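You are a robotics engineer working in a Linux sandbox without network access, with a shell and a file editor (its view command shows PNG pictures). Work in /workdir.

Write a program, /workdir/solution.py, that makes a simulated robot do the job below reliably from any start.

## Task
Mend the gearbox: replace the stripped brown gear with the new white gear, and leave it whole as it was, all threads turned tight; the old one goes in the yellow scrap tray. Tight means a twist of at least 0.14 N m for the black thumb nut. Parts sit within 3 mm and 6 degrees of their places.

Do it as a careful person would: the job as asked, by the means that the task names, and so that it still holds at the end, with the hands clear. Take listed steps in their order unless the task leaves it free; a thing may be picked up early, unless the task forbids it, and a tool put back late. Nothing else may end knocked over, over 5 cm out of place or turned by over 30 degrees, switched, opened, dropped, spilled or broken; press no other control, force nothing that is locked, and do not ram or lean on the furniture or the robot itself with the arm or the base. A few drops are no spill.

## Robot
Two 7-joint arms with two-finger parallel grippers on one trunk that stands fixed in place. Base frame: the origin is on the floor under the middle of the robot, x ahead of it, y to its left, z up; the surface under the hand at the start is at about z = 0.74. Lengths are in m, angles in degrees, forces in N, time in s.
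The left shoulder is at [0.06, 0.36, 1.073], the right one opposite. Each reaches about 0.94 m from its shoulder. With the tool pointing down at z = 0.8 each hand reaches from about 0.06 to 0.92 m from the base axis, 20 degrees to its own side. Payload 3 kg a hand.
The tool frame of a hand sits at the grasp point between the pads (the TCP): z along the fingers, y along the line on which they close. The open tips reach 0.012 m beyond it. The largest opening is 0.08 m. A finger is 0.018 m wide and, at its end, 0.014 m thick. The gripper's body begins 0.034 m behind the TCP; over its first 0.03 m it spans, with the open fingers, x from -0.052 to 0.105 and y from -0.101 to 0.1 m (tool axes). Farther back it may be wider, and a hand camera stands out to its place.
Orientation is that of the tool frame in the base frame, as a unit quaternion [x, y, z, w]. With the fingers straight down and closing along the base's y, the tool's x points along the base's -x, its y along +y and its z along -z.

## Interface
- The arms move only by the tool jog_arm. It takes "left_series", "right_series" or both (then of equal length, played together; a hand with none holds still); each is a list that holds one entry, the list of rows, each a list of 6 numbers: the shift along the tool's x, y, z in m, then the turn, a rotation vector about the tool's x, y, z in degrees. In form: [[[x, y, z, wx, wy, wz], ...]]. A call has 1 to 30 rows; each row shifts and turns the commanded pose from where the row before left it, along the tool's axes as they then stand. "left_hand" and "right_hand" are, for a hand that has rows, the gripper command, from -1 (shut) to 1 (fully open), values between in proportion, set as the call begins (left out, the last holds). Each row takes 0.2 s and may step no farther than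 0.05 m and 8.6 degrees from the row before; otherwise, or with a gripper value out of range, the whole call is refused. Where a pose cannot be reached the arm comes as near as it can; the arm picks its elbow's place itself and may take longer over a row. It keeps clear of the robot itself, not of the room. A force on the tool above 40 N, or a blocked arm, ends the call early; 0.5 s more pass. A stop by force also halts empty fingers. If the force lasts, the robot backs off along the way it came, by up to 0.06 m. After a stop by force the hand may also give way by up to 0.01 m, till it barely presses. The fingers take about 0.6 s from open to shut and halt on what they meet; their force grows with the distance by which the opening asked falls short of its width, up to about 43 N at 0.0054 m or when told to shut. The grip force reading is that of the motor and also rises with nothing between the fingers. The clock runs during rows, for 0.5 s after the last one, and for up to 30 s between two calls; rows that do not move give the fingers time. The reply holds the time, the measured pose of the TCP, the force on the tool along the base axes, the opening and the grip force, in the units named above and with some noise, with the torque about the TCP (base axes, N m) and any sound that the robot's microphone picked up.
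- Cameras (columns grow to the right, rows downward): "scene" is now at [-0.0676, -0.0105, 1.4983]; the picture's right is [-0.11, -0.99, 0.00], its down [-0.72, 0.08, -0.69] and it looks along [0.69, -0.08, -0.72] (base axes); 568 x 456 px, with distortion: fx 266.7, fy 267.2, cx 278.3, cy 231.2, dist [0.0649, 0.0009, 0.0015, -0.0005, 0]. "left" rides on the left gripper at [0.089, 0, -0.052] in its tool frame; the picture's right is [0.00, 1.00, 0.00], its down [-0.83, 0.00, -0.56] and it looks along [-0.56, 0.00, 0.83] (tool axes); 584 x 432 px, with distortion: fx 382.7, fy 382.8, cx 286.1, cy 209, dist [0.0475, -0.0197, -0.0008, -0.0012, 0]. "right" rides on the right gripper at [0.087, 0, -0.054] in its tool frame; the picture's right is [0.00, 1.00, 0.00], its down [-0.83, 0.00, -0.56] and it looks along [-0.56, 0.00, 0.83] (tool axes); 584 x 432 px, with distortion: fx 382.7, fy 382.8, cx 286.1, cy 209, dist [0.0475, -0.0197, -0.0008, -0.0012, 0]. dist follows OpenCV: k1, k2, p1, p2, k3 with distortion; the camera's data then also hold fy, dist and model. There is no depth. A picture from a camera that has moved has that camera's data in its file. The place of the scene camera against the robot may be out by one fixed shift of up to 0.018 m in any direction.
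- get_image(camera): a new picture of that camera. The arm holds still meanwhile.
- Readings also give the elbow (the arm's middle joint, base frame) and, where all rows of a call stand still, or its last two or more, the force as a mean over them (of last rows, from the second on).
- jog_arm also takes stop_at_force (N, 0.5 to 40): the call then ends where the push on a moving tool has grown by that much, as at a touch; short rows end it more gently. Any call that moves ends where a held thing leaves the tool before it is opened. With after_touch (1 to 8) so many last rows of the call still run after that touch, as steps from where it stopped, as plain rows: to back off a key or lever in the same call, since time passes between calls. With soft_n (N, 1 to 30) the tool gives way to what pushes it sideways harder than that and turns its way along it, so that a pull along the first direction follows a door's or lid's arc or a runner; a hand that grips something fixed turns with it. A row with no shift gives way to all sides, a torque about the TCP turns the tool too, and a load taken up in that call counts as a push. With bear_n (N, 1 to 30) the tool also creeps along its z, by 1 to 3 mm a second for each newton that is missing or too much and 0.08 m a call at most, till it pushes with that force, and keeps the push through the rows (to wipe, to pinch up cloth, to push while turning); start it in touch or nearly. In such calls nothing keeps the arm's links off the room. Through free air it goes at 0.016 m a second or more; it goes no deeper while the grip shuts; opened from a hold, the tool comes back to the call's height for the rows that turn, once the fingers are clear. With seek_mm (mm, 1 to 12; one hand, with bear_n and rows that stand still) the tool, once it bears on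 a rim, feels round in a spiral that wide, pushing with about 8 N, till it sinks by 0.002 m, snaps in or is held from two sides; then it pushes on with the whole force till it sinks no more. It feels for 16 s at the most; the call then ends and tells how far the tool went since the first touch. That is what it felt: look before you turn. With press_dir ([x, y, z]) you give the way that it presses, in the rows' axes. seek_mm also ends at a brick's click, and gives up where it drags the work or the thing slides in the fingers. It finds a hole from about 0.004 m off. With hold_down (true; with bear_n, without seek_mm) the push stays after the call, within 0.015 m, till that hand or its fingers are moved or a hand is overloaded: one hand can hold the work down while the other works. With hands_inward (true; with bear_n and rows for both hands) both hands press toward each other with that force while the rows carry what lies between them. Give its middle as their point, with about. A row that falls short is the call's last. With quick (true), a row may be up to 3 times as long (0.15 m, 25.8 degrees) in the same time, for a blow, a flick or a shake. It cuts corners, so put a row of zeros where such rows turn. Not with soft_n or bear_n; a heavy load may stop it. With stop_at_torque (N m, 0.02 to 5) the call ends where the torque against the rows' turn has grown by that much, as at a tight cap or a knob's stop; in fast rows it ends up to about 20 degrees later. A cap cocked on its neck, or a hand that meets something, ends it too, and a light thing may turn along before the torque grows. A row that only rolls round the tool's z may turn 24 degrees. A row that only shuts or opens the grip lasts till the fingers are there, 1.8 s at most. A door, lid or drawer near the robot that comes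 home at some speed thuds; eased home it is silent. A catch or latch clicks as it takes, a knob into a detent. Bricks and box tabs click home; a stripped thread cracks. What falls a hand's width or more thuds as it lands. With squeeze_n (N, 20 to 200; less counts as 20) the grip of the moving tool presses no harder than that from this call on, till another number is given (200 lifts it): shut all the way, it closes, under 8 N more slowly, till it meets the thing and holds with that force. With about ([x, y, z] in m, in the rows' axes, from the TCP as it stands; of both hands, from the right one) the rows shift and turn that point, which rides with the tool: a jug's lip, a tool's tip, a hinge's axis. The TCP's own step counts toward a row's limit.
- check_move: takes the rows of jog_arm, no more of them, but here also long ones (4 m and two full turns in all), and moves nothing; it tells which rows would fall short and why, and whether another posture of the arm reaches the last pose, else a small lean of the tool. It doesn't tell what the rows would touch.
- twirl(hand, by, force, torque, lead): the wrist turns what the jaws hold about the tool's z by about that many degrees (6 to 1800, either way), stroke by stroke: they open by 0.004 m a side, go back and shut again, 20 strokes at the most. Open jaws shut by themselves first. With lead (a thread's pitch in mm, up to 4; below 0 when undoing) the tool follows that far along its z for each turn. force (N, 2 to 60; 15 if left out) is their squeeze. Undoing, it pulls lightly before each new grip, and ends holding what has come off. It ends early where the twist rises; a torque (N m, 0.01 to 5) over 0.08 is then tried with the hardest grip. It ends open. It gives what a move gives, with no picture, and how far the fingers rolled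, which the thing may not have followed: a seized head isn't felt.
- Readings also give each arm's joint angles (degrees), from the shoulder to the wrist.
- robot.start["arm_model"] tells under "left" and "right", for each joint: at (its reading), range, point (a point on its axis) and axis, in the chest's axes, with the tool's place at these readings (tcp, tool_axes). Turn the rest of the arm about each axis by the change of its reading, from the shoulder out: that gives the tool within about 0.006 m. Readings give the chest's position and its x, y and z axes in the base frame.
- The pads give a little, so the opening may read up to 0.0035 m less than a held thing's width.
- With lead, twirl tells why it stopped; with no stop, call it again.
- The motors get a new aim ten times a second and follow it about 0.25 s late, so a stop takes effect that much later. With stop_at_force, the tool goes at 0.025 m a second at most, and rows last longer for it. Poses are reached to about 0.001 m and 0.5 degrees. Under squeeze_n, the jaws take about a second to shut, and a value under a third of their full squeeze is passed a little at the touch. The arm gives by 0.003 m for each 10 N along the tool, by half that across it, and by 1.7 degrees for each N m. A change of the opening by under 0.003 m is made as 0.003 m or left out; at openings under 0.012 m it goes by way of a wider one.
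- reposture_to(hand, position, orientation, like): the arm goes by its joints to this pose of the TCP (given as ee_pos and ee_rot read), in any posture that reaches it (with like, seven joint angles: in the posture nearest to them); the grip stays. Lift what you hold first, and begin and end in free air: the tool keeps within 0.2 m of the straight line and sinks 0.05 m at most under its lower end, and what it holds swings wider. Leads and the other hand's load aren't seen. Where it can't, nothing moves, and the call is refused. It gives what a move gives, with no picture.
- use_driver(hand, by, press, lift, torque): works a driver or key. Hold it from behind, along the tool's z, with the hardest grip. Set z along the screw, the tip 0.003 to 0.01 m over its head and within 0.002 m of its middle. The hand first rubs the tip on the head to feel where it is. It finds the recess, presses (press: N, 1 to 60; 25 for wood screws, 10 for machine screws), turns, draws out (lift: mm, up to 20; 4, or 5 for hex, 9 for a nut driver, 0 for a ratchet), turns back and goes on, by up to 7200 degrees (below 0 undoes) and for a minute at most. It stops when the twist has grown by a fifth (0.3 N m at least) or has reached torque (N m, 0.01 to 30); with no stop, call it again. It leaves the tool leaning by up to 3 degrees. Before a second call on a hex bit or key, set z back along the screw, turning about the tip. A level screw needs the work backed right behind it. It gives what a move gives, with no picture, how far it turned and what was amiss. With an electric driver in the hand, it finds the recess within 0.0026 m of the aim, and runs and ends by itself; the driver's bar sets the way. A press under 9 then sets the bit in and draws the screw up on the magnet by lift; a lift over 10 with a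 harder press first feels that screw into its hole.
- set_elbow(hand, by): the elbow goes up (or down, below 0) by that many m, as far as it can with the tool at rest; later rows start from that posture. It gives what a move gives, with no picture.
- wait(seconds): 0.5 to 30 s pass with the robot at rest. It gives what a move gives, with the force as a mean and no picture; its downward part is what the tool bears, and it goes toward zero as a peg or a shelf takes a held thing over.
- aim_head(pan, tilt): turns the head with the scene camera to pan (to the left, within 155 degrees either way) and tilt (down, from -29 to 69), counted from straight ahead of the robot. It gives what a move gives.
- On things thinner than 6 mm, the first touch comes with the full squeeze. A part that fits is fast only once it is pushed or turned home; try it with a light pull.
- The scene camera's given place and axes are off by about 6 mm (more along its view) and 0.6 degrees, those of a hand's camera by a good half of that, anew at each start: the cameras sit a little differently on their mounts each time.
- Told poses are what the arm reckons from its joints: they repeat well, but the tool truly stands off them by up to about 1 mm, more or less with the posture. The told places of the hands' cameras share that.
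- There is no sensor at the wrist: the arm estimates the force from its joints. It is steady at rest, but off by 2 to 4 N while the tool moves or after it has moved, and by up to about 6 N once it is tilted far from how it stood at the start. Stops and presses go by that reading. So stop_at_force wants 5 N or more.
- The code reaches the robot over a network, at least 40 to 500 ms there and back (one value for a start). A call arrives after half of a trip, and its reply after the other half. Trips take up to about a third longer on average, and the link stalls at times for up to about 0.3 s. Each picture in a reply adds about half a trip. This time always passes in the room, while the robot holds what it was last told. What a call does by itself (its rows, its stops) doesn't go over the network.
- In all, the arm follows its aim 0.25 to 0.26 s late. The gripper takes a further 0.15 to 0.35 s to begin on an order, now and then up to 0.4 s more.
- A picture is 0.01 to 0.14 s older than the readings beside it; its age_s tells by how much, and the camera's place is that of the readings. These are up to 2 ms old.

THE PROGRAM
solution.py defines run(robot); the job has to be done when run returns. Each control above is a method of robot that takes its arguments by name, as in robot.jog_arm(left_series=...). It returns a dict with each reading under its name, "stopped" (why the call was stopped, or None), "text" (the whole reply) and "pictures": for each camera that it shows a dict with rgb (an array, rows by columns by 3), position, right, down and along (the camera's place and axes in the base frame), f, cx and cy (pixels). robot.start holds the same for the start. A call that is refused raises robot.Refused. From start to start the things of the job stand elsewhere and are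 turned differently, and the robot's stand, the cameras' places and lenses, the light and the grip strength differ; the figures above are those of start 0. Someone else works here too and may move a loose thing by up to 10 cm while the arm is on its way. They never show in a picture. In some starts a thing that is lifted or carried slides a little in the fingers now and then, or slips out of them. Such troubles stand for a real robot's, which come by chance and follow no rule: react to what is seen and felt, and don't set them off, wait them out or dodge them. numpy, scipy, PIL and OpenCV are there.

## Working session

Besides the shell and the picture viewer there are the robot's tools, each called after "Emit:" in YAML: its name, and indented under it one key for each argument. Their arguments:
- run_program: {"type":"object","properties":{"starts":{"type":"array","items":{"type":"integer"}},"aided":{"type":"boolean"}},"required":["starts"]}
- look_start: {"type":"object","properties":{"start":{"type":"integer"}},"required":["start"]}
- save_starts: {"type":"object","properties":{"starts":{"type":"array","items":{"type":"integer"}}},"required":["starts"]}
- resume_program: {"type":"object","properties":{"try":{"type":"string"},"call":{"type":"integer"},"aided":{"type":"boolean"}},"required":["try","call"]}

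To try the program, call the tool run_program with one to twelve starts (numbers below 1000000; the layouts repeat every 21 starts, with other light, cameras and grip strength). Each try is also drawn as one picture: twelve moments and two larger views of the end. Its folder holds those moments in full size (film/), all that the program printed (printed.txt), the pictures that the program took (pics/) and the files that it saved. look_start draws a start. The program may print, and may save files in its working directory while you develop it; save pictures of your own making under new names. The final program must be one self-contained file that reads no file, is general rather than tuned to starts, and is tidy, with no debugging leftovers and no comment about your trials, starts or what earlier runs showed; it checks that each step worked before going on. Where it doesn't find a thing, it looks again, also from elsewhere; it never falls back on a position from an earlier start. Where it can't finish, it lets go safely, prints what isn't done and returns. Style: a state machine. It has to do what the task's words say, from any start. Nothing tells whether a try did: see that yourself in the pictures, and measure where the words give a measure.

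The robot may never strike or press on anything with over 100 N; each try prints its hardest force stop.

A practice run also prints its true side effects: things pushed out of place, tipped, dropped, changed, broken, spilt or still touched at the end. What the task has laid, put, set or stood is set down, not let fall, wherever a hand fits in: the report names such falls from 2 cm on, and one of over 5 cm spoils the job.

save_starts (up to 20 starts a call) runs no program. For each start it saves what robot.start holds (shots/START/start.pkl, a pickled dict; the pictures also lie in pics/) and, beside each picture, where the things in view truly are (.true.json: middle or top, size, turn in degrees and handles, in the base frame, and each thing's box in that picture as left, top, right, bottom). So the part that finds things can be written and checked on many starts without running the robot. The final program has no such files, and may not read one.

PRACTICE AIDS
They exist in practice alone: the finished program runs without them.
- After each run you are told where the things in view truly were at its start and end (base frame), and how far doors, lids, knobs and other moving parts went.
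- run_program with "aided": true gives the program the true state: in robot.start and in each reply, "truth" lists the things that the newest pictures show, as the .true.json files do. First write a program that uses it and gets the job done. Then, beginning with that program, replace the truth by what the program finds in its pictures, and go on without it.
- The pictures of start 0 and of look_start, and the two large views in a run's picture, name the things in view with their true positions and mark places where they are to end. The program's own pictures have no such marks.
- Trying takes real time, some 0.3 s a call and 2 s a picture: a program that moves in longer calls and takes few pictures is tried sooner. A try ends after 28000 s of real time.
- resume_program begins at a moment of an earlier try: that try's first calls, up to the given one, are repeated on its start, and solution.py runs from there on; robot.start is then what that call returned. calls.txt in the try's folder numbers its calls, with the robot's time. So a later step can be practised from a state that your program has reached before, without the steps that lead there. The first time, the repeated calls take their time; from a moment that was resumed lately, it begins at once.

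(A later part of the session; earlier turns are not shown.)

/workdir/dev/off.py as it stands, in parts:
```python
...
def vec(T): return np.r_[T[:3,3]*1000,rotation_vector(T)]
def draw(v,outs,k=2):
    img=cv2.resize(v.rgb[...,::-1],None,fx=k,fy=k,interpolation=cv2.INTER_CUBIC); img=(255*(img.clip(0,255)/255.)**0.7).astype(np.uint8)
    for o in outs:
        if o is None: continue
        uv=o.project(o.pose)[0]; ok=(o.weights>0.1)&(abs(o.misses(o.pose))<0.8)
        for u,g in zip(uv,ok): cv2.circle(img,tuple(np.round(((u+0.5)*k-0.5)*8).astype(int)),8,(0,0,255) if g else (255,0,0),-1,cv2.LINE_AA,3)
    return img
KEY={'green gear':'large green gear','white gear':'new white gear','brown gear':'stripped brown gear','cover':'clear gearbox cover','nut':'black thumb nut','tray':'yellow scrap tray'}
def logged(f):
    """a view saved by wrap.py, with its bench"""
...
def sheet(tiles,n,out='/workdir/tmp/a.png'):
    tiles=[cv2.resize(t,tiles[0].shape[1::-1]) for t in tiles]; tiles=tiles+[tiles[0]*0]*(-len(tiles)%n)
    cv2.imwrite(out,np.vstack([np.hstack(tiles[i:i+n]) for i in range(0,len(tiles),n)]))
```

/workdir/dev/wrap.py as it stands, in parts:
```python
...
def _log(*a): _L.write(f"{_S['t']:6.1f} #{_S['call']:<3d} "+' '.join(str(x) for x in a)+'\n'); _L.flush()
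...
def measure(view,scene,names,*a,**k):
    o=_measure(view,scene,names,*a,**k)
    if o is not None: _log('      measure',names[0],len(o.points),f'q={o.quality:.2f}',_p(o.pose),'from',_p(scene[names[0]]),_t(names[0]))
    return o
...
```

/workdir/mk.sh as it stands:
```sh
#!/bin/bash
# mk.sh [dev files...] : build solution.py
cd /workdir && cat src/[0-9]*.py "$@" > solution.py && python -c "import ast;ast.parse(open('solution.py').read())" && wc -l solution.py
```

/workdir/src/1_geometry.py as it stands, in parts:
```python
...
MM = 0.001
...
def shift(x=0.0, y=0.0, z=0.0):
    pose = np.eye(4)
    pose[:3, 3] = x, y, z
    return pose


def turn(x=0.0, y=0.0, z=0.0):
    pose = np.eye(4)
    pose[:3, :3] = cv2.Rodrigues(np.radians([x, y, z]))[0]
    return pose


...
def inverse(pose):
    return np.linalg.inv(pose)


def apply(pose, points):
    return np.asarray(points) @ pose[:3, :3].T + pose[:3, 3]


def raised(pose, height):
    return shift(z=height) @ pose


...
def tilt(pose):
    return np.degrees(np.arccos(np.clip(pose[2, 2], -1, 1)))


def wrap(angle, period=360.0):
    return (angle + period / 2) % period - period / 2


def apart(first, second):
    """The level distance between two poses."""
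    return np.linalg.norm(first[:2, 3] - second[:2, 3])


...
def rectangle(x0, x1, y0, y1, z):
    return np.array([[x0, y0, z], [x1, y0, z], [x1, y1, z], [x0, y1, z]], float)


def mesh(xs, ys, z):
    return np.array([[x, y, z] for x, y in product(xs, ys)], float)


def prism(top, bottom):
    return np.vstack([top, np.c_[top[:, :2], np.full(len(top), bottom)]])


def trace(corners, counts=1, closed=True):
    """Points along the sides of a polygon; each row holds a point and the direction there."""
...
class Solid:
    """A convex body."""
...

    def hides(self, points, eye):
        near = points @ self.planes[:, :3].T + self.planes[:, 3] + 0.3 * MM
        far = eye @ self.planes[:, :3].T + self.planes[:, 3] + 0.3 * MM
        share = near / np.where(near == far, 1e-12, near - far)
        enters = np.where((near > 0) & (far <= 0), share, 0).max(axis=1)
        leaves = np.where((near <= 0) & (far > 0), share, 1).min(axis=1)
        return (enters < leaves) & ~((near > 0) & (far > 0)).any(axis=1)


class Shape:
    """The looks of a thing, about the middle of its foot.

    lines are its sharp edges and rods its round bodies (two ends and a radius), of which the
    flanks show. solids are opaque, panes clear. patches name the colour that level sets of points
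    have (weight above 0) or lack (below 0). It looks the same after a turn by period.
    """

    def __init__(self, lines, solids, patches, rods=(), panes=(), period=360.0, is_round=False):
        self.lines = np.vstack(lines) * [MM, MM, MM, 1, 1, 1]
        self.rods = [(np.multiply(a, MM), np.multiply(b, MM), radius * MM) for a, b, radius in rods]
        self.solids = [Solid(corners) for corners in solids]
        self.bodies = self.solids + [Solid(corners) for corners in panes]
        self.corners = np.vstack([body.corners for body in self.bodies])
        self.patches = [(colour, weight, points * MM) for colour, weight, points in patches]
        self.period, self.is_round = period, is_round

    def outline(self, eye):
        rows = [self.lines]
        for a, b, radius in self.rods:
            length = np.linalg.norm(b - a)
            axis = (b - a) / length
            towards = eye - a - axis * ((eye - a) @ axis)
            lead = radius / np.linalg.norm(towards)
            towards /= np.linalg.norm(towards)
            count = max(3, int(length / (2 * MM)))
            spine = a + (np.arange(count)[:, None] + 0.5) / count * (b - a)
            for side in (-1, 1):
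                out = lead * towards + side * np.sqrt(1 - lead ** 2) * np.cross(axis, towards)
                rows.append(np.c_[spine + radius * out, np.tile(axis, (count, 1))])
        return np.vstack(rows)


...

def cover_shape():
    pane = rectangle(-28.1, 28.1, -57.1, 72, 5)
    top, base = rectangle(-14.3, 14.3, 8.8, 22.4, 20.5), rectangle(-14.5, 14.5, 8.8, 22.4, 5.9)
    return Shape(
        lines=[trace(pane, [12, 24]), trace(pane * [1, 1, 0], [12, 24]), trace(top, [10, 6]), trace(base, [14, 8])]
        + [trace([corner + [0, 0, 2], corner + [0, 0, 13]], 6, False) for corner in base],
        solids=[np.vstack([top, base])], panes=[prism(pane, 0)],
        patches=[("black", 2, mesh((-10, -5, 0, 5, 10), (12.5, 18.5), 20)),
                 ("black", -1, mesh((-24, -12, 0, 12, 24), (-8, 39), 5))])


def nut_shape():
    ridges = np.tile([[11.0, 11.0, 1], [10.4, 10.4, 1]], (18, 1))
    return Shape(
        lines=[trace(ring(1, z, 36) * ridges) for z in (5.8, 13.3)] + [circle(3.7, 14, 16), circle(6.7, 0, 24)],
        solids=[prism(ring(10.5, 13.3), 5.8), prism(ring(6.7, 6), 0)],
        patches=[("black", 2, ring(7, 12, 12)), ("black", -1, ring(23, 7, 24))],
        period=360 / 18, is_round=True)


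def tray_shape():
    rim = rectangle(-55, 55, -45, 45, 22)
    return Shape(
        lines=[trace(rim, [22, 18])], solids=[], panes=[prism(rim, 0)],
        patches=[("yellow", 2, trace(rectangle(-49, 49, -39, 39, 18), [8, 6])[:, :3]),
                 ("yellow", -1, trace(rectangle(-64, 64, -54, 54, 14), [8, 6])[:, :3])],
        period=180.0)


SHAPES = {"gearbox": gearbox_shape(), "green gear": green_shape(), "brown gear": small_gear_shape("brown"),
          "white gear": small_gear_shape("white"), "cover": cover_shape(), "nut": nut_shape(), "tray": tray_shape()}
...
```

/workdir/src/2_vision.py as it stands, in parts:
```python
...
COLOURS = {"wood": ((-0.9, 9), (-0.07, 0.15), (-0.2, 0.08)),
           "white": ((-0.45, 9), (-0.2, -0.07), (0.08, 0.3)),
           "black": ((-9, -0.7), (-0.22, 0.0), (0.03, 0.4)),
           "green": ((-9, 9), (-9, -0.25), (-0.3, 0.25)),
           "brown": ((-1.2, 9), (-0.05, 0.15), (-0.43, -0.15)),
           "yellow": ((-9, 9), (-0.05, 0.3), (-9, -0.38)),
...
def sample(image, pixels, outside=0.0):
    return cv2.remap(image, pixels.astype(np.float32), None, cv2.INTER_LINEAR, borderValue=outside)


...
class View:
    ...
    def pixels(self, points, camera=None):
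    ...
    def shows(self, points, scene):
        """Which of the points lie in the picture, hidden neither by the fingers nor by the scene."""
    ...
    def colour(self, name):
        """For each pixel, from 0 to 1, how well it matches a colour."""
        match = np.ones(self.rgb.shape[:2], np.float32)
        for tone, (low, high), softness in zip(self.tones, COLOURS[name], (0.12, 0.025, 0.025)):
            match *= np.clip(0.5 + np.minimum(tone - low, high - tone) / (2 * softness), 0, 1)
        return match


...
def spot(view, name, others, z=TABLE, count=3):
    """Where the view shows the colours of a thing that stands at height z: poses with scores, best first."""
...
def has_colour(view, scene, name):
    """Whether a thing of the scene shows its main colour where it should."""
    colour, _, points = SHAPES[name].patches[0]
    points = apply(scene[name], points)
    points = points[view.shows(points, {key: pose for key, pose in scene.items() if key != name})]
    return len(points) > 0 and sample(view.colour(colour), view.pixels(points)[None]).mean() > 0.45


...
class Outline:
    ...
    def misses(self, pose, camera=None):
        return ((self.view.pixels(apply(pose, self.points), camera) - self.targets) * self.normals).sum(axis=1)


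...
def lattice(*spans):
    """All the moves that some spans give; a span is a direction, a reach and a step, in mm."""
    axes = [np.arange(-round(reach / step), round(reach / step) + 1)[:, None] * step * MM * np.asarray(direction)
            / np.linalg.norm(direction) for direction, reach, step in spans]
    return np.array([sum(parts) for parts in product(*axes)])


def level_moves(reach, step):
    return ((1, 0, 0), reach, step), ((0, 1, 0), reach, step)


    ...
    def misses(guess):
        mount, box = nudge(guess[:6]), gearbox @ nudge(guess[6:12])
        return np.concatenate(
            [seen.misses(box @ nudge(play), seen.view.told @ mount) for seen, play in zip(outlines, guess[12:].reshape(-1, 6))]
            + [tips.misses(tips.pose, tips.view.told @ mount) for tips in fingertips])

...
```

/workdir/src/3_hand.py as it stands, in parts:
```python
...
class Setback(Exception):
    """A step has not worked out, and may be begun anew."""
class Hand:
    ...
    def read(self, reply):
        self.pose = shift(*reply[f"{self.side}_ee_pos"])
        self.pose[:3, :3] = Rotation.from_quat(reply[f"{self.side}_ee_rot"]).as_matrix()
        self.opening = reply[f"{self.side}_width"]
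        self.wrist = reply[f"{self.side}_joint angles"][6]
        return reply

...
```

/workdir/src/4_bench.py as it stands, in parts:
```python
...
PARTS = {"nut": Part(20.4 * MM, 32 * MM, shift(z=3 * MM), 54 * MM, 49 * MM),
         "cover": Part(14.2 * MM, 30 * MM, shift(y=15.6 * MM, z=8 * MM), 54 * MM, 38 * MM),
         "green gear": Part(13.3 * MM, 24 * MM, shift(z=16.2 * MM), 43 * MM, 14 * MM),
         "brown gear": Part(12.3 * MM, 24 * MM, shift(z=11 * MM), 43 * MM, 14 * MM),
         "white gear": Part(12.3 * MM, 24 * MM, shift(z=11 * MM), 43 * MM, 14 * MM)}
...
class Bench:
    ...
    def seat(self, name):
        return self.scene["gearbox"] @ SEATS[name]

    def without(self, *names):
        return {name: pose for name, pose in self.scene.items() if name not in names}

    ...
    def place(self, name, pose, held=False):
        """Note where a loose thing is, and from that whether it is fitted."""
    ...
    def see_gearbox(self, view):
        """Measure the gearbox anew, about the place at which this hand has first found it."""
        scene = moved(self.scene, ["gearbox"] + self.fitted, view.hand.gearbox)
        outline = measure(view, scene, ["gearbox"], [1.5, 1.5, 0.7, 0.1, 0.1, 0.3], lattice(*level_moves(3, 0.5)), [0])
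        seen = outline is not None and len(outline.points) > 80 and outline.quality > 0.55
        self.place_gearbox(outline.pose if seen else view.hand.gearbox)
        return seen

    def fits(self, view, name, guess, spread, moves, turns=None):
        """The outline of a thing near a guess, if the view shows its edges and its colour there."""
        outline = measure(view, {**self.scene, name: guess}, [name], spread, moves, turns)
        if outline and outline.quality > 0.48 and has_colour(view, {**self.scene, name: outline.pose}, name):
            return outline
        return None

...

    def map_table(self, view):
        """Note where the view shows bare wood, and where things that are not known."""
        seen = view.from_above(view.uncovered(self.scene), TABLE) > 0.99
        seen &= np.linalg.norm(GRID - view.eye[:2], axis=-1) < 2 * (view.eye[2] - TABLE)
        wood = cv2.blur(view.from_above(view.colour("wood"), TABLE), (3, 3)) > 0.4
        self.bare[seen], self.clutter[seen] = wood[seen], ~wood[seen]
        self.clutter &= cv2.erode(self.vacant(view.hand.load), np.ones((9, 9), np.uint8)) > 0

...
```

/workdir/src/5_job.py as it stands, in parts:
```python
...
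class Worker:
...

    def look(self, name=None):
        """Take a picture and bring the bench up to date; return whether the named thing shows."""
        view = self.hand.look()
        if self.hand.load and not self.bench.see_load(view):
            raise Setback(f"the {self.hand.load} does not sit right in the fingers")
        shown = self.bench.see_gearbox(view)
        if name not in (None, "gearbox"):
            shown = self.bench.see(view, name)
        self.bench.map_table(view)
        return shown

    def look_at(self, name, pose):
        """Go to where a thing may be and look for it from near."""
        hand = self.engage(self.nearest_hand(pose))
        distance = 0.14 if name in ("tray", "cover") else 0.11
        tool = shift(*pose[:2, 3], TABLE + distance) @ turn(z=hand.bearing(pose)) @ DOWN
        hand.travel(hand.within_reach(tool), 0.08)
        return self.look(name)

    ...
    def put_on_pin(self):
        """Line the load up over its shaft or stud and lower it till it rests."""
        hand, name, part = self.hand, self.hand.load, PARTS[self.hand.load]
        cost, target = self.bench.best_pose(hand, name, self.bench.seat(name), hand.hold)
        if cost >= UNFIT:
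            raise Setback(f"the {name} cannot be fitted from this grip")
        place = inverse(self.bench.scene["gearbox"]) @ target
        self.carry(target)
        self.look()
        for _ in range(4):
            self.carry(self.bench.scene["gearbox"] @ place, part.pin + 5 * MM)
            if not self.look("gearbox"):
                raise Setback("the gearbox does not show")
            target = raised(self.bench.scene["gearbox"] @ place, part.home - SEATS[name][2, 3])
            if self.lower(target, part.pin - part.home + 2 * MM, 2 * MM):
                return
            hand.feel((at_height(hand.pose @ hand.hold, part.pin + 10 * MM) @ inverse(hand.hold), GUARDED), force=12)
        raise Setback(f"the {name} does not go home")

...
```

```bash
cd /workdir/dev && cat > t14.py <<'EOF'
from off import *
tiles=[]
for f in sorted(glob.glob('../runs/013_start*/v*.pkl')):
    v=logged(f); b=v.bench
    if v.hand.gearbox is None: continue
    for n in KEY:
        if n not in b.scene or (n in ('green gear','brown gear') and 'cover' in b.fitted) or (n=='brown gear' and 'green gear' in b.fitted): continue
        if apart(b.scene[n],v.tool)>0.04: continue
        o=measure(v,b.scene,[n],[3,3,.7,.4,.4,5],lattice(*level_moves(4,0.5)))
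        if o is None or o.quality<0.4: continue
        col,_,pts=SHAPES[n].patches[0]; pts=apply(o.pose,pts); pts=pts[v.shows(pts,b.without(n))]; px=v.pixels(pts)[None]
        if not len(pts): print(f[8:],n,'no points'); continue
        print(f[12:],f'{n:11s}','held' if v.hand.load==n else '    ',f'q={o.quality:.2f}',len(pts),f'col={sample(v.colour(col),px).mean():.2f}',np.array([np.median(sample(t,px)) for t in v.tones]))
EOF
python t14.py | sort -k2,3 -s | awk '{print}' | head -120
```

```text
start0/v021.pkl brown gear       q=0.70 23 col=0.99 [-0.46  0.05 -0.3 ]
start0/v022.pkl brown gear  held q=0.65 12 col=0.36 [-1.21  0.05 -0.32]
start0/v023.pkl brown gear  held q=0.68 12 col=0.26 [-1.27  0.05 -0.33]
start0/v024.pkl brown gear  held q=0.67 12 col=0.33 [-1.24  0.05 -0.32]
start0/v025.pkl brown gear  held q=0.67 12 col=0.33 [-1.24  0.05 -0.32]
start0/v026.pkl brown gear  held q=0.63 12 col=0.31 [-1.24  0.05 -0.32]
start0/v027.pkl brown gear  held q=0.65 12 col=0.33 [-1.23  0.05 -0.33]
start0/v028.pkl brown gear  held q=0.65 12 col=0.27 [-1.25  0.05 -0.32]
start1/v021.pkl brown gear       q=0.69 23 col=1.00 [-0.25  0.05 -0.31]
start1/v022.pkl brown gear  held q=0.59 14 col=0.74 [-1.09  0.05 -0.31]
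start1/v023.pkl brown gear       q=0.76 24 col=1.00 [-0.29  0.04 -0.29]
start12/v021.pkl brown gear       q=0.65 23 col=1.00 [-0.29  0.03 -0.28]
start12/v022.pkl brown gear  held q=0.52 14 col=0.87 [-1.06  0.04 -0.29]
start12/v023.pkl brown gear       q=0.76 24 col=1.00 [-0.34  0.05 -0.3 ]
start7/v021.pkl brown gear       q=0.67 23 col=0.96 [-0.36  0.03 -0.22]
start7/v022.pkl brown gear  held q=0.60 12 col=0.91 [-1.01  0.05 -0.31]
start7/v023.pkl brown gear       q=0.65 24 col=1.00 [-0.16  0.03 -0.22]
start0/v014.pkl cover            q=0.69 10 col=1.00 [-1.34 -0.14  0.2 ]
start12/v014.pkl cover            q=0.74 10 col=1.00 [-1.21 -0.13  0.19]
start7/v014.pkl cover            q=0.74 10 col=1.00 [-1.27 -0.14  0.19]
start1/v014.pkl cover            q=0.75 10 col=1.00 [-1.29 -0.13  0.19]
start0/v016.pkl cover            q=0.76 10 col=1.00 [-1.22 -0.14  0.2 ]
start7/v016.pkl cover            q=0.80 10 col=1.00 [-1.22 -0.13  0.2 ]
start1/v016.pkl cover            q=0.82 10 col=1.00 [-1.05 -0.14  0.2 ]
start12/v016.pkl cover            q=0.83 10 col=1.00 [-1.03 -0.14  0.19]
start0/v015.pkl cover       held q=0.74 10 col=1.00 [-1.77 -0.14  0.18]
start1/v015.pkl cover       held q=0.76 10 col=1.00 [-1.5  -0.13  0.17]
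start12/v015.pkl cover       held q=0.60 10 col=1.00 [-1.43 -0.13  0.18]
start7/v015.pkl cover       held q=0.58 10 col=1.00 [-1.57 -0.12  0.16]
start0/v017.pkl green gear       q=0.81 16 col=1.00 [-0.63 -0.72 -0.07]
start0/v018.pkl green gear  held q=0.76 6 col=1.00 [-1.1  -0.92 -0.12]
start0/v019.pkl green gear       q=0.82 16 col=1.00 [-0.48 -0.76 -0.07]
start1/v017.pkl green gear       q=0.79 16 col=1.00 [-0.56 -0.69 -0.06]
start1/v018.pkl green gear  held q=0.83 7 col=1.00 [-1.06 -0.95 -0.11]
start1/v019.pkl green gear       q=0.87 16 col=1.00 [-0.42 -0.73 -0.06]
start12/v017.pkl green gear       q=0.78 16 col=1.00 [-0.48 -0.72 -0.06]
start12/v018.pkl green gear  held q=0.77 8 col=1.00 [-1.19 -0.74 -0.1 ]
start12/v019.pkl green gear       q=0.86 16 col=1.00 [-0.42 -0.72 -0.07]
start7/v017.pkl green gear       q=0.84 16 col=1.00 [-0.41 -0.7  -0.06]
start7/v018.pkl green gear  held q=0.82 7 col=1.00 [-1.05 -0.93 -0.11]
start7/v019.pkl green gear       q=0.88 16 col=1.00 [-0.5  -0.77 -0.07]
start1/v011.pkl nut              q=0.55 12 col=1.00 [-1.36 -0.13  0.2 ]
start12/v010.pkl nut              q=0.65 12 col=1.00 [-0.99 -0.14  0.2 ]
start7/v010.pkl nut              q=0.65 12 col=1.00 [-1.08 -0.14  0.2 ]
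start1/v010.pkl nut              q=0.67 12 col=1.00 [-1.34 -0.14  0.2 ]
start7/v011.pkl nut              q=0.68 12 col=1.00 [-1.09 -0.14  0.2 ]
start7/v009.pkl nut              q=0.72 12 col=1.00 [-1.06 -0.14  0.2 ]
start0/v011.pkl nut              q=0.73 12 col=1.00 [-1.05 -0.15  0.21]
start12/v011.pkl nut              q=0.73 12 col=1.00 [-1.01 -0.14  0.2 ]
start0/v010.pkl nut              q=0.74 12 col=1.00 [-1.04 -0.14  0.2 ]
start1/v009.pkl nut              q=0.74 12 col=1.00 [-1.31 -0.14  0.2 ]
start12/v009.pkl nut              q=0.74 12 col=1.00 [-0.99 -0.14  0.2 ]
start0/v009.pkl nut              q=0.75 12 col=1.00 [-1.04 -0.14  0.21]
start7/v013.pkl nut              q=0.75 12 col=1.00 [-0.93 -0.14  0.21]
start1/v013.pkl nut              q=0.76 12 col=1.00 [-1.08 -0.14  0.2 ]
start12/v013.pkl nut              q=0.77 12 col=1.00 [-1.05 -0.14  0.2 ]
start0/v013.pkl nut              q=0.86 12 col=1.00 [-1.03 -0.14  0.21]
start0/v012.pkl nut         held q=0.75 12 col=1.00 [-1.73 -0.13  0.16]
start1/v012.pkl nut         held q=0.73 12 col=1.00 [-1.67 -0.12  0.18]
start12/v012.pkl nut         held q=0.66 12 col=1.00 [-1.69 -0.11  0.15]
start7/v012.pkl nut         held q=0.78 12 col=1.00 [-1.3  -0.13  0.18]
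start1/v020.pkl tray             q=0.62 28 col=1.00 [-0.81  0.16 -1.09]
start0/v020.pkl tray             q=0.65 28 col=1.00 [-0.85  0.16 -0.98]
start12/v020.pkl tray             q=0.72 28 col=1.00 [-0.79  0.16 -1.01]
start7/v023.pkl tray             q=0.74 28 col=1.00 [-0.69  0.15 -1.07]
start7/v020.pkl tray             q=0.75 28 col=1.00 [-0.85  0.15 -0.97]
start7/v022.pkl tray             q=0.77 23 col=1.00 [-0.71  0.15 -1.12]
start0/v022.pkl tray             q=0.81 22 col=1.00 [-0.79  0.11 -0.76]
start1/v022.pkl tray             q=0.84 28 col=1.00 [-0.61  0.14 -1.02]
start1/v023.pkl tray             q=0.84 28 col=1.00 [-0.63  0.13 -0.95]
start12/v023.pkl tray             q=0.85 28 col=1.00 [-0.65  0.14 -1.01]
start12/v022.pkl tray             q=0.86 28 col=1.00 [-0.65  0.15 -1.02]
start1/v024.pkl white gear       q=0.87 24 col=1.00 [ 0.21 -0.14  0.16]
start1/v025.pkl white gear  held q=0.74 12 col=0.00 [-0.72 -0.11  0.12]
start1/v026.pkl white gear  held q=0.72 12 col=0.24 [-0.53 -0.13  0.14]
start1/v027.pkl white gear  held q=0.75 12 col=0.21 [-0.54 -0.13  0.14]
start1/v028.pkl white gear  held q=0.73 12 col=0.22 [-0.53 -0.13  0.14]
start1/v029.pkl white gear  held q=0.72 12 col=0.22 [-0.53 -0.13  0.14]
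start1/v030.pkl white gear  held q=0.78 12 col=0.21 [-0.54 -0.13  0.14]
start1/v031.pkl white gear  held q=0.74 12 col=0.24 [-0.53 -0.13  0.14]
start12/v024.pkl white gear       q=0.90 24 col=1.00 [ 0.2  -0.14  0.17]
start12/v026.pkl white gear       q=0.88 24 col=1.00 [ 0.24 -0.14  0.17]
start12/v027.pkl white gear  held q=0.74 12 col=0.00 [-0.76 -0.12  0.11]
start12/v028.pkl white gear  held q=0.73 12 col=0.35 [-0.49 -0.13  0.13]
start12/v029.pkl white gear  held q=0.72 12 col=0.32 [-0.5  -0.13  0.13]
start12/v030.pkl white gear  held q=0.73 12 col=0.35 [-0.49 -0.13  0.13]
start12/v031.pkl white gear  held q=0.73 12 col=0.35 [-0.49 -0.13  0.13]
start12/v032.pkl white gear  held q=0.73 12 col=0.35 [-0.48 -0.13  0.13]
start7/v024.pkl white gear       q=0.81 24 col=0.99 [ 0.19 -0.14  0.17]
start7/v025.pkl white gear  held q=0.77 13 col=0.00 [-0.76 -0.12  0.12]
start7/v026.pkl white gear  held q=0.78 13 col=0.15 [-0.59 -0.12  0.13]
start7/v027.pkl white gear  held q=0.70 13 col=0.28 [-0.5  -0.12  0.14]
start7/v028.pkl white gear  held q=0.72 13 col=0.27 [-0.5  -0.12  0.14]
start7/v029.pkl white gear  held q=0.72 13 col=0.27 [-0.5  -0.12  0.13]
start7/v030.pkl white gear  held q=0.71 13 col=0.27 [-0.5  -0.12  0.14]
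start7/v031.pkl white gear  held q=0.71 13 col=0.28 [-0.5  -0.12  0.13]
```

```bash
cd /workdir && python - <<'EOF'
p='src/2_vision.py'; s=open(p).read()
s=s.replace('"white": ((-0.45, 9)','"white": ((-0.55, 9)').replace('"brown": ((-1.2, 9)','"brown": ((-1.4, 9)')
open(p,'w').write(s)
p='src/4_bench.py'; s=open(p).read()
old=s[s.index('    def fits(self'):s.index('    def map_table')]
new='''    def best_fit(self, view, name, guesses, spread, moves, turns=None):
        """The outline of a thing that lies best on the view's edges near one of the guesses, if any does."""
        outlines = [measure(view, {**self.scene, name: guess}, [name], spread, moves, turns) for guess in guesses]
        outlines = [outline for outline in outlines if outline and outline.quality > 0.48]
        if name != view.hand.load:
            outlines = [outline for outline in outlines if has_colour(view, {**self.scene, name: outline.pose}, name)]
        return max(outlines, key=lambda outline: outline.quality, default=None)

    def guesses(self, view, name):
        """The places at which a view shows the colours of a thing."""
        others = self.without(name) if name == "tray" else self.without(name, "tray")
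        return [pose for pose, score in spot(view, name, others) if score > 0.4]

    def see(self, view, name):
        """Measure a thing where it was last or wherever its colours show; return whether it is there."""
        spread, outline = [3, 3, 0.7, 0.4, 0.4, 5], None
        if name == "nut" and name in self.fitted:
            outline = self.best_fit(view, name, [raised(self.seat(name), 3 * MM)], [0.5, 0.5, 3, 0.4, 0.4, 5],
                                    lattice(*level_moves(0.5, 0.5), ((0, 0, 1), 4.5, 0.5)))
        elif name in self.scene:
            outline = self.best_fit(view, name, [self.scene[name]], spread, lattice(*level_moves(5, 0.5)))
        if outline is None:
            turns = None if SHAPES[name].is_round else np.arange(-10, 10.1, 1)
            outline = self.best_fit(view, name, self.guesses(view, name), spread, lattice(*level_moves(8, 0.8)), turns)
        if outline:
            self.place(name, outline.pose)
        return outline is not None

    def see_load(self, view):
        """Measure how the part sits in the fingers, where it may have slid; return whether it shows there."""
        hand, (across, aside, along) = view.hand, view.tool[:3, :3].T
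        outline = self.best_fit(view, hand.load, [view.tool @ hand.hold], [1.5, 1.5, 0.6, 0.4, 0.4, 3],
                                lattice((across, 2, 0.5), (aside, 2, 0.5)))
        centred = shift(y=-(hand.hold @ PARTS[hand.load].tips)[1, 3]) @ hand.hold
        slid = self.best_fit(view, hand.load, [view.tool @ turn(y=pitch) @ centred for pitch in range(-15, 16, 5)],
                             [2, 2, 2, 2, 2, 3], lattice((across, 8, 0.5), (along, 8, 0.5)))
        if slid and (outline is None or slid.quality > outline.quality + 0.1):
            outline = slid
        if outline:
            hand.hold = inverse(view.tool) @ outline.pose
        self.place(hand.load, view.tool @ hand.hold, held=True)
        return outline is not None

'''
s=s.replace(old,new)
open(p,'w').write(s)
p='src/5_job.py'; s=open(p).read()
old=s[s.index('    def look(self, name=None)'):s.index('    def look_at')]
new='''    def look(self, *names):
        """Take a picture and bring the bench up to date; return whether all the named things show."""
        view, load = self.hand.look(), self.hand.load
        shown = {load: load and self.bench.see_load(view), "gearbox": self.bench.see_gearbox(view)}
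        shown.update({name: self.bench.see(view, name) for name in names if name not in shown})
        self.bench.map_table(view)
        return all(shown[name] for name in names)

'''
s=s.replace(old,new)
s=s.replace('''            if not self.look("gearbox"):
                raise Setback("the gearbox does not show")''','''            if not self.look("gearbox", name):
                raise Setback(f"the {name} cannot be lined up by sight")''')
open(p,'w').write(s)
p='dev/wrap.py'; s=open(p).read()
s=s.replace("    if o is not None: _log('      measure'","    if o is not None and o.quality>0.4: _log('      measure'")
open(p,'w').write(s)
EOF
./mk.sh dev/wrap.py; cd dev; cat > t15.py <<'EOF'
from off import *
for f in sorted(glob.glob(sys.argv[1])):
    v=logged(f); b=v.bench; h=v.hand
    if not h.load: continue
    t0=time.time(); across,aside,along=v.tool[:3,:3].T
    A=b.best_fit(v,h.load,[v.tool@h.hold],[1.5,1.5,.6,.4,.4,3],lattice((across,2,.5),(aside,2,.5)))
    centred=shift(y=-(h.hold@PARTS[h.load].tips)[1,3])@h.hold
    B=b.best_fit(v,h.load,[v.tool@turn(y=p)@centred for p in range(-15,16,5)],[2,2,2,2,2,3],lattice((across,8,.5),(along,8,.5)))
    d=lambda o: 'None' if o is None else f'{o.quality:.2f} {((inverse(v.tool)@o.pose-h.hold)[:3,3]*1000)} t{tilt(inverse(v.tool@h.hold)@o.pose):.1f}'
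    print(f[12:],h.load,'A',d(A),'B',d(B),round(time.time()-t0,1))
EOF
python t15.py '../runs/013_start*/v0[12][2-5].pkl'
```

```text
1415 solution.py
start0/v012.pkl nut A 0.76 [-0.57 -0.07 -0.34] t0.2 B 0.78 [-0.51 -0.07 -0.48] t0.7 0.4
start0/v015.pkl cover A 0.75 [ 0.13 -0.1  -0.28] t0.2 B 0.74 [ 0.14 -0.11 -0.29] t0.2 0.8
start0/v022.pkl brown gear A 0.65 [-0.23 -0.22  0.04] t0.1 B 0.66 [-0.38 -0.21  0.07] t0.4 0.7
start0/v023.pkl brown gear A 0.67 [-0.45 -0.16  0.19] t0.2 B 0.68 [-0.57 -0.2   0.17] t0.6 0.7
start0/v024.pkl brown gear A 0.67 [-0.4  -0.17  0.14] t0.2 B 0.72 [-0.54 -0.19  0.11] t0.7 0.6
start0/v025.pkl brown gear A 0.67 [-0.43 -0.15  0.14] t0.2 B 0.68 [-0.55 -0.19  0.07] t0.8 0.7
start1/v012.pkl nut A 0.75 [-1.3  0.1 -0.7] t0.1 B 0.72 [-0.59  0.03 -1.25] t0.3 0.4
start1/v015.pkl cover A 0.76 [ 0.72 -0.39  0.13] t0.1 B 0.78 [ 0.71 -0.4   0.13] t0.1 0.8
start1/v022.pkl brown gear A 0.59 [ 0.05 -0.47  0.34] t0.1 B 0.61 [-0.91 -0.23  0.75] t1.7 0.7
start1/v025.pkl white gear A 0.75 [ 0.12  0.06 -0.18] t0.3 B 0.79 [-0.05 -0.01 -0.22] t0.9 0.7
start12/v012.pkl nut A 0.66 [-0.08 -0.16  0.33] t0.0 B 0.70 [-0.75 -0.14  0.8 ] t0.6 0.4
start12/v015.pkl cover A 0.60 [-0.45  0.17  0.06] t0.2 B 0.61 [-0.47  0.17  0.07] t0.2 0.8
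start12/v022.pkl brown gear A 0.49 [-0.39 -0.18  0.09] t0.1 B 0.48 [-0.42 -0.18  0.09] t0.2 0.7
start7/v012.pkl nut A 0.78 [-0.13 -0.07 -0.63] t0.2 B 0.81 [ 0.29 -0.03 -0.97] t0.5 0.4
start7/v015.pkl cover A 0.58 [-0.12 -0.01  0.25] t0.3 B 0.49 [ 0.34 -0.38 -0.33] t0.2 0.8
start7/v022.pkl brown gear A 0.60 [ 0.55  0.19 -0.12] t0.2 B 0.63 [ 0.13  0.11 -0.05] t0.8 0.7
start7/v025.pkl white gear A 0.77 [ 0.22 -0.14  0.21] t0.2 B 0.80 [-0.19 -0.16  0.26] t1.1 0.7
```

View /workdir/runs/013_start12/film.png

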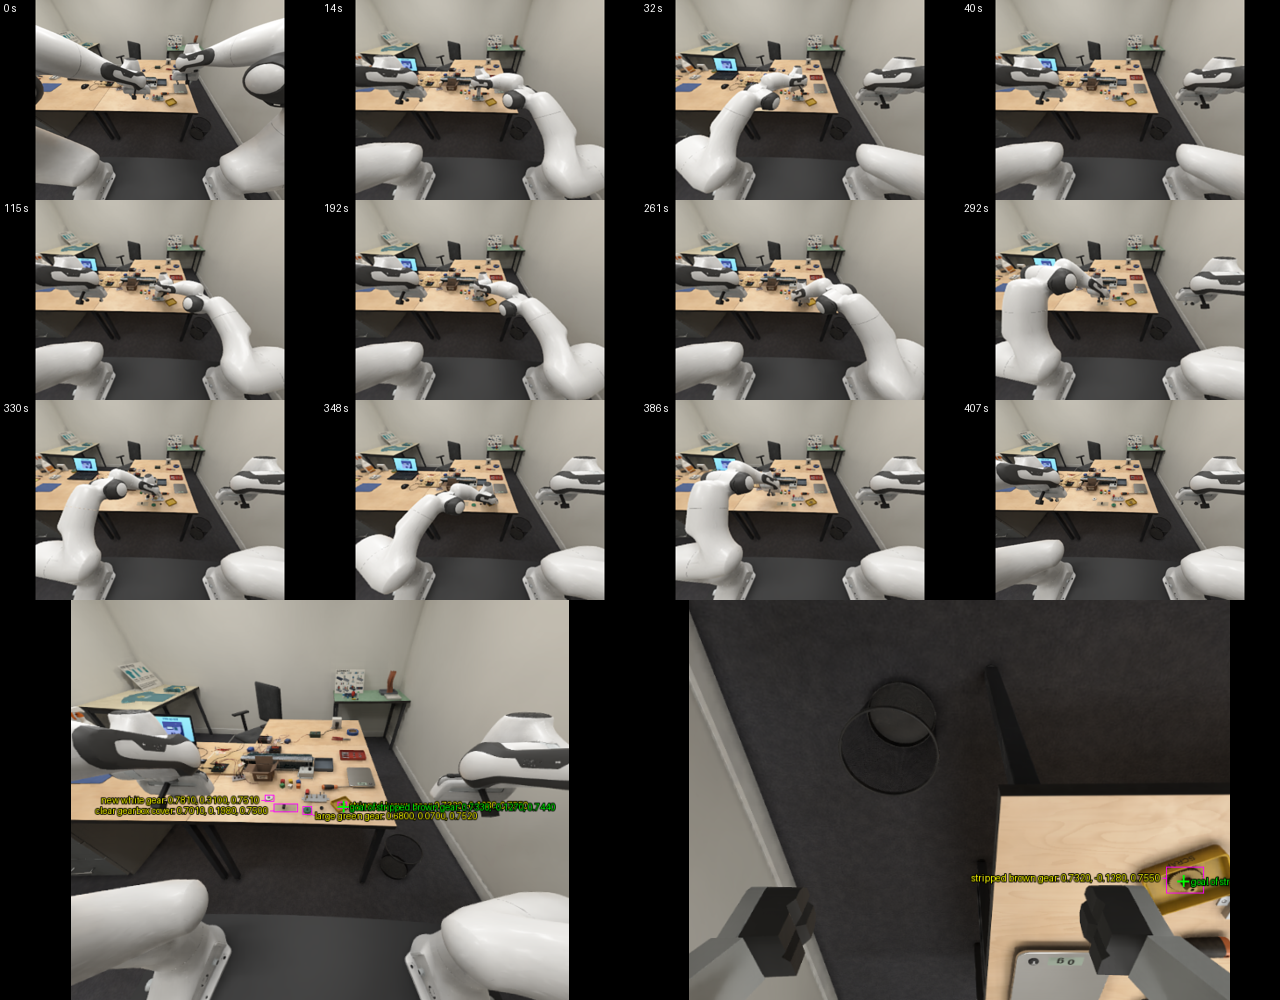

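```bash
cd /workdir/dev && cat > t16.py <<'EOF'
from off import *
tiles=[]
for s in (0,12,7,1):
    for i in (14,15,16):
        v=logged(f'../runs/013_start{s}/v{i:03d}.pkl'); b=v.bench
        o=measure(v,b.scene,['cover'],[1.5,1.5,.6,.4,.4,3],lattice(*level_moves(3,0.5)))
        print(s,i,len(o.points),round(o.quality,2),vec(inverse(b.scene['cover'])@o.pose))
        if s in (12,7): tiles.append(draw(v,[o],2)[150:,:])
sheet([tiles[i] for i in (0,1,4,5)],2)
EOF
python t16.py
```

```text
0 14 198 0.7 [ 0.    0.09  0.2  -0.35  0.11 -0.15]
0 15 140 0.75 [-0.13 -0.1   0.28  0.18 -0.    0.03]
0 16 202 0.76 [-1.18  0.29 -0.06 -0.3   0.14 -0.16]
12 14 198 0.74 [-0.38 -1.54  0.74  0.3   0.07  0.  ]
12 15 141 0.6 [ 0.46  0.17 -0.02  0.13 -0.11  0.09]
12 16 199 0.83 [-0.28 -0.03 -0.06 -0.34  0.22 -0.28]
7 14 198 0.74 [-0.18  0.01  0.12 -0.3   0.09 -0.19]
7 15 130 0.58 [ 0.12 -0.01 -0.25  0.25 -0.05  0.12]
7 16 201 0.8 [-1.25  0.4   0.01 -0.3   0.2  -0.1 ]
1 14 199 0.74 [ 1.04 -0.17 -0.2  -0.31  0.14 -0.09]
1 15 144 0.76 [-0.71 -0.39 -0.13  0.09 -0.01 -0.04]
1 16 202 0.82 [-0.95  0.32 -0.29 -0.16  0.19 -0.14]
```

View /workdir/tmp/a.png

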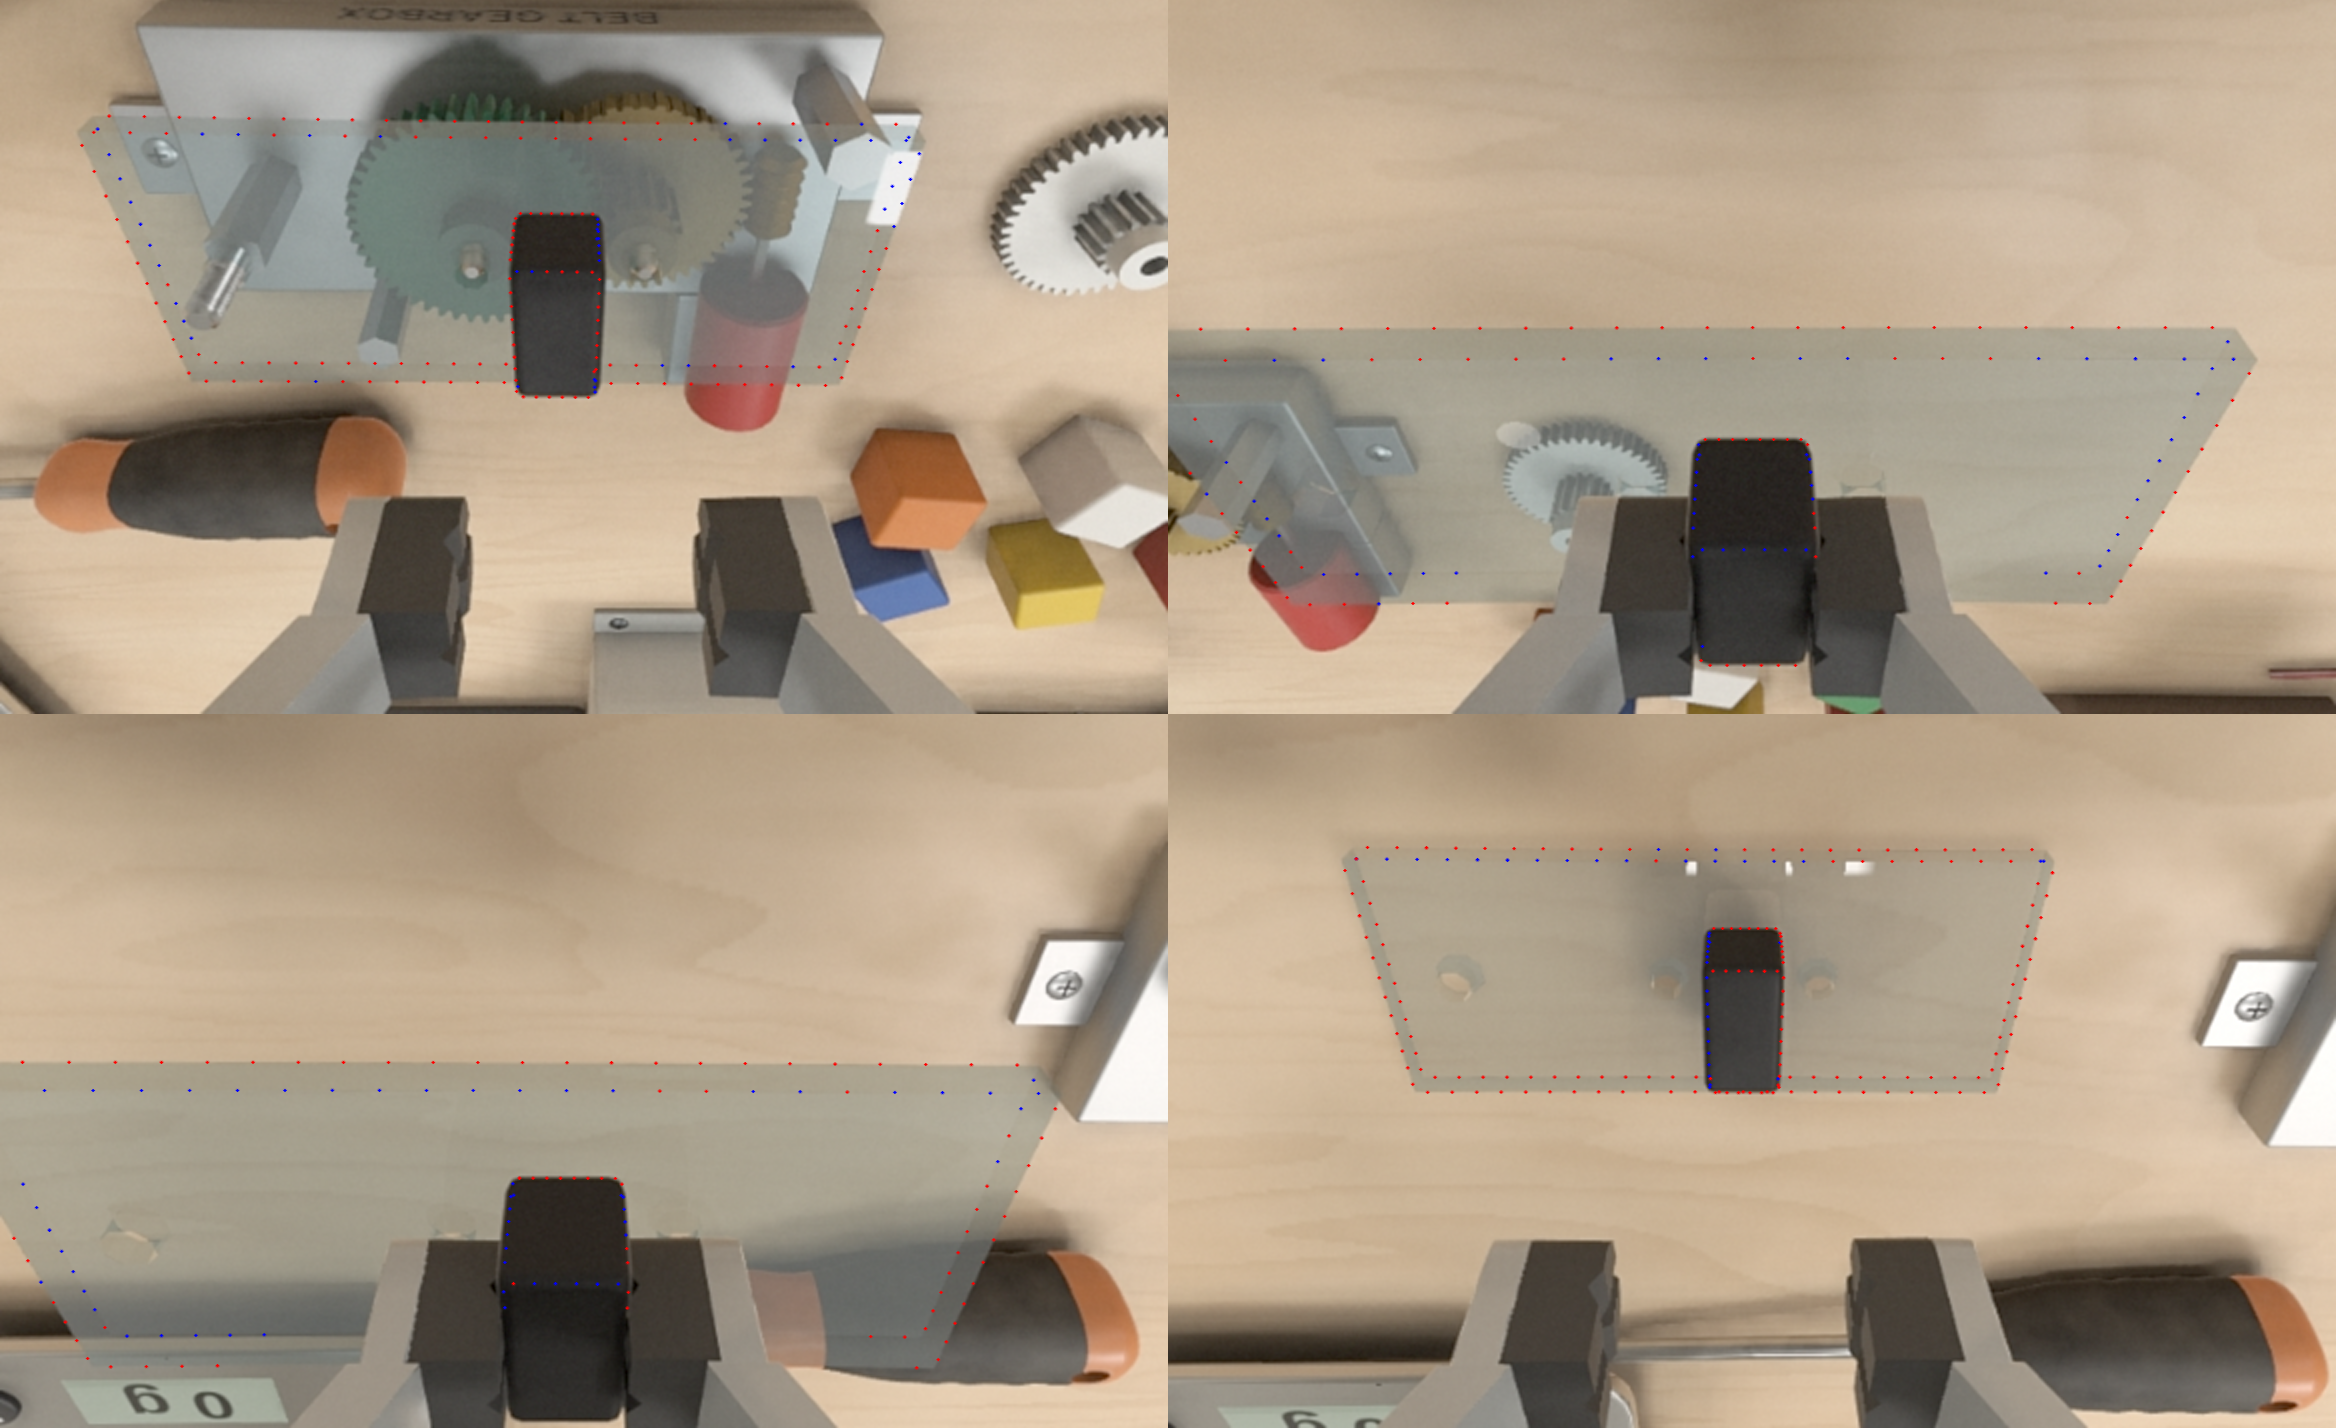

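```bash
cd /workdir && python - <<'EOF'
p='src/1_geometry.py'; s=open(p).read()
s=s.replace('''    def hides(self, points, eye):''','''    def flattens(self, points, eye):
        """Which of the points lie on edges of the body that are no part of its silhouette."""
        touching = np.abs(points @ self.planes[:, :3].T + self.planes[:, 3]) < 0.01 * MM
        facing = eye @ self.planes[:, :3].T + self.planes[:, 3] > 0
        return ((touching & facing).sum(axis=1) == 2) | ((touching & ~facing).sum(axis=1) == 2)

    def hides(self, points, eye):''')
s=s.replace('''    flanks show. solids are opaque, panes clear. patches name the colour that level sets of points
    have (weight above 0) or lack (below 0). It looks the same after a turn by period.''','''    flanks show. solids are opaque; panes hide nothing, and only their silhouettes show. patches
    name the colour that level sets of points have (weight above 0) or lack (below 0). It looks
    the same after a turn by period.''')
s=s.replace('''        self.solids = [Solid(corners) for corners in solids]
        self.bodies = self.solids + [Solid(corners) for corners in panes]
''','''        self.solids, self.panes = [Solid(corners) for corners in solids], [Solid(corners) for corners in panes]
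        self.bodies = self.solids + self.panes
''')
s=s.replace('''        rows = [self.lines]
''','''        rows = [self.lines]
        for pane in self.panes:
            rows = [rows[0][~pane.flattens(rows[0][:, :3], eye)]]
''')
old=s[s.index('def cover_shape'):s.index('def nut_shape')]
s=s.replace(old,'''def cover_shape(hx=13.5,y0=10,y1=21,z0=6.5,z1=19.5,r=1.5):
    pane = rectangle(-28.1, 28.1, -57.1, 72, 5)
    top, base = rectangle(-hx, hx, y0, y1, z1), rectangle(-hx, hx, y0, y1, z0)
    edges = [*zip(top, np.roll(top, 1, axis=0)), *zip(base, np.roll(base, 1, axis=0)), *zip(top, base)]
    return Shape(
        lines=[trace(pane, [14, 30]), trace(pane * [1, 1, 0], [14, 30])],
        rods=[(a, b, r) for a, b in edges],
        solids=[prism(rectangle(-hx-r, hx+r, y0-r, y1+r, z1+r), 5)], panes=[prism(pane, 0)],
        patches=[("black", 2, mesh((-10, -5, 0, 5, 10), (12.5, 18.5), 21)),
                 ("black", -1, mesh((-24, -12, 0, 12, 24), (-8, 39), 5))])


''')
s=s.replace("lines=[trace(rim, [22, 18])], solids","lines=[trace(rim, [22, 18]), trace(rim * [1, 1, 0], [22, 18])], solids")
open(p,'w').write(s)
EOF
cd dev; cat > t17.py <<'EOF'
from off import *
V=[logged(f'../runs/013_start{s}/v{i:03d}.pkl') for s in (0,12,7,1) for i in (14,15,16)]
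def ev(**k):
    SHAPES['cover']=cover_shape(**k); return [measure(v,v.bench.scene,['cover'],[1.5,1.5,.6,.4,.4,3],lattice(*level_moves(2,0.5)),[0]) for v in V]
P=dict(hx=13.5,y0=10,y1=21,z0=6.5,z1=19.5,r=1.5)
sc=lambda P:np.mean([np.mean(np.exp(-(o.misses(o.pose)/0.5)**2)*(o.weights>0.1)) for o in ev(**P)])
best=sc(P); print(best)
for it in range(2):
  for k in P:
    for d in (0.15,-0.15):
        while True:
            Q={**P,k:P[k]+d}; q=sc(Q)
            if q<=best: break
            P,best=Q,q
  print(P,best)
O=ev(**P); print(np.array([o.quality for o in O]),[len(o.points) for o in O])
T=[logged(f'../runs/013_start{s}/v{i:03d}.pkl') for s in (0,12,7,1) for i in (8,20,22)]
OT=[measure(v,v.bench.scene,['tray'],[3,3,.7,.4,.4,5],lattice(*level_moves(5,0.5))) for v in T if 'tray' in v.bench.scene]; print([round(o.quality,2) for o in OT])
sheet([draw(o.view,[o],2)[100:800,100:1100] for o in (O[3],O[4],OT[0],OT[3])],2)
EOF
python t17.py
```

```text
0.6489502673876276
{'hx': 13.65, 'y0': 9.399999999999999, 'y1': 21, 'z0': 7.250000000000002, 'z1': 20.099999999999994, 'r': 1.5} 0.7932948559054571
{'hx': 13.65, 'y0': 9.399999999999999, 'y1': 21, 'z0': 7.400000000000002, 'z1': 20.099999999999994, 'r': 1.5} 0.7939715257434311
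[0.92 0.82 0.88 0.95 0.79 0.96 0.93 0.89 0.98 0.93 0.82 0.93] [137, 80, 138, 131, 87, 138, 131, 81, 137, 138, 88, 138]
[np.float64(0.76), np.float64(0.84), np.float64(0.74), np.float64(0.83), np.float64(0.69), np.float64(0.82), np.float64(0.78), np.float64(0.77)]
```

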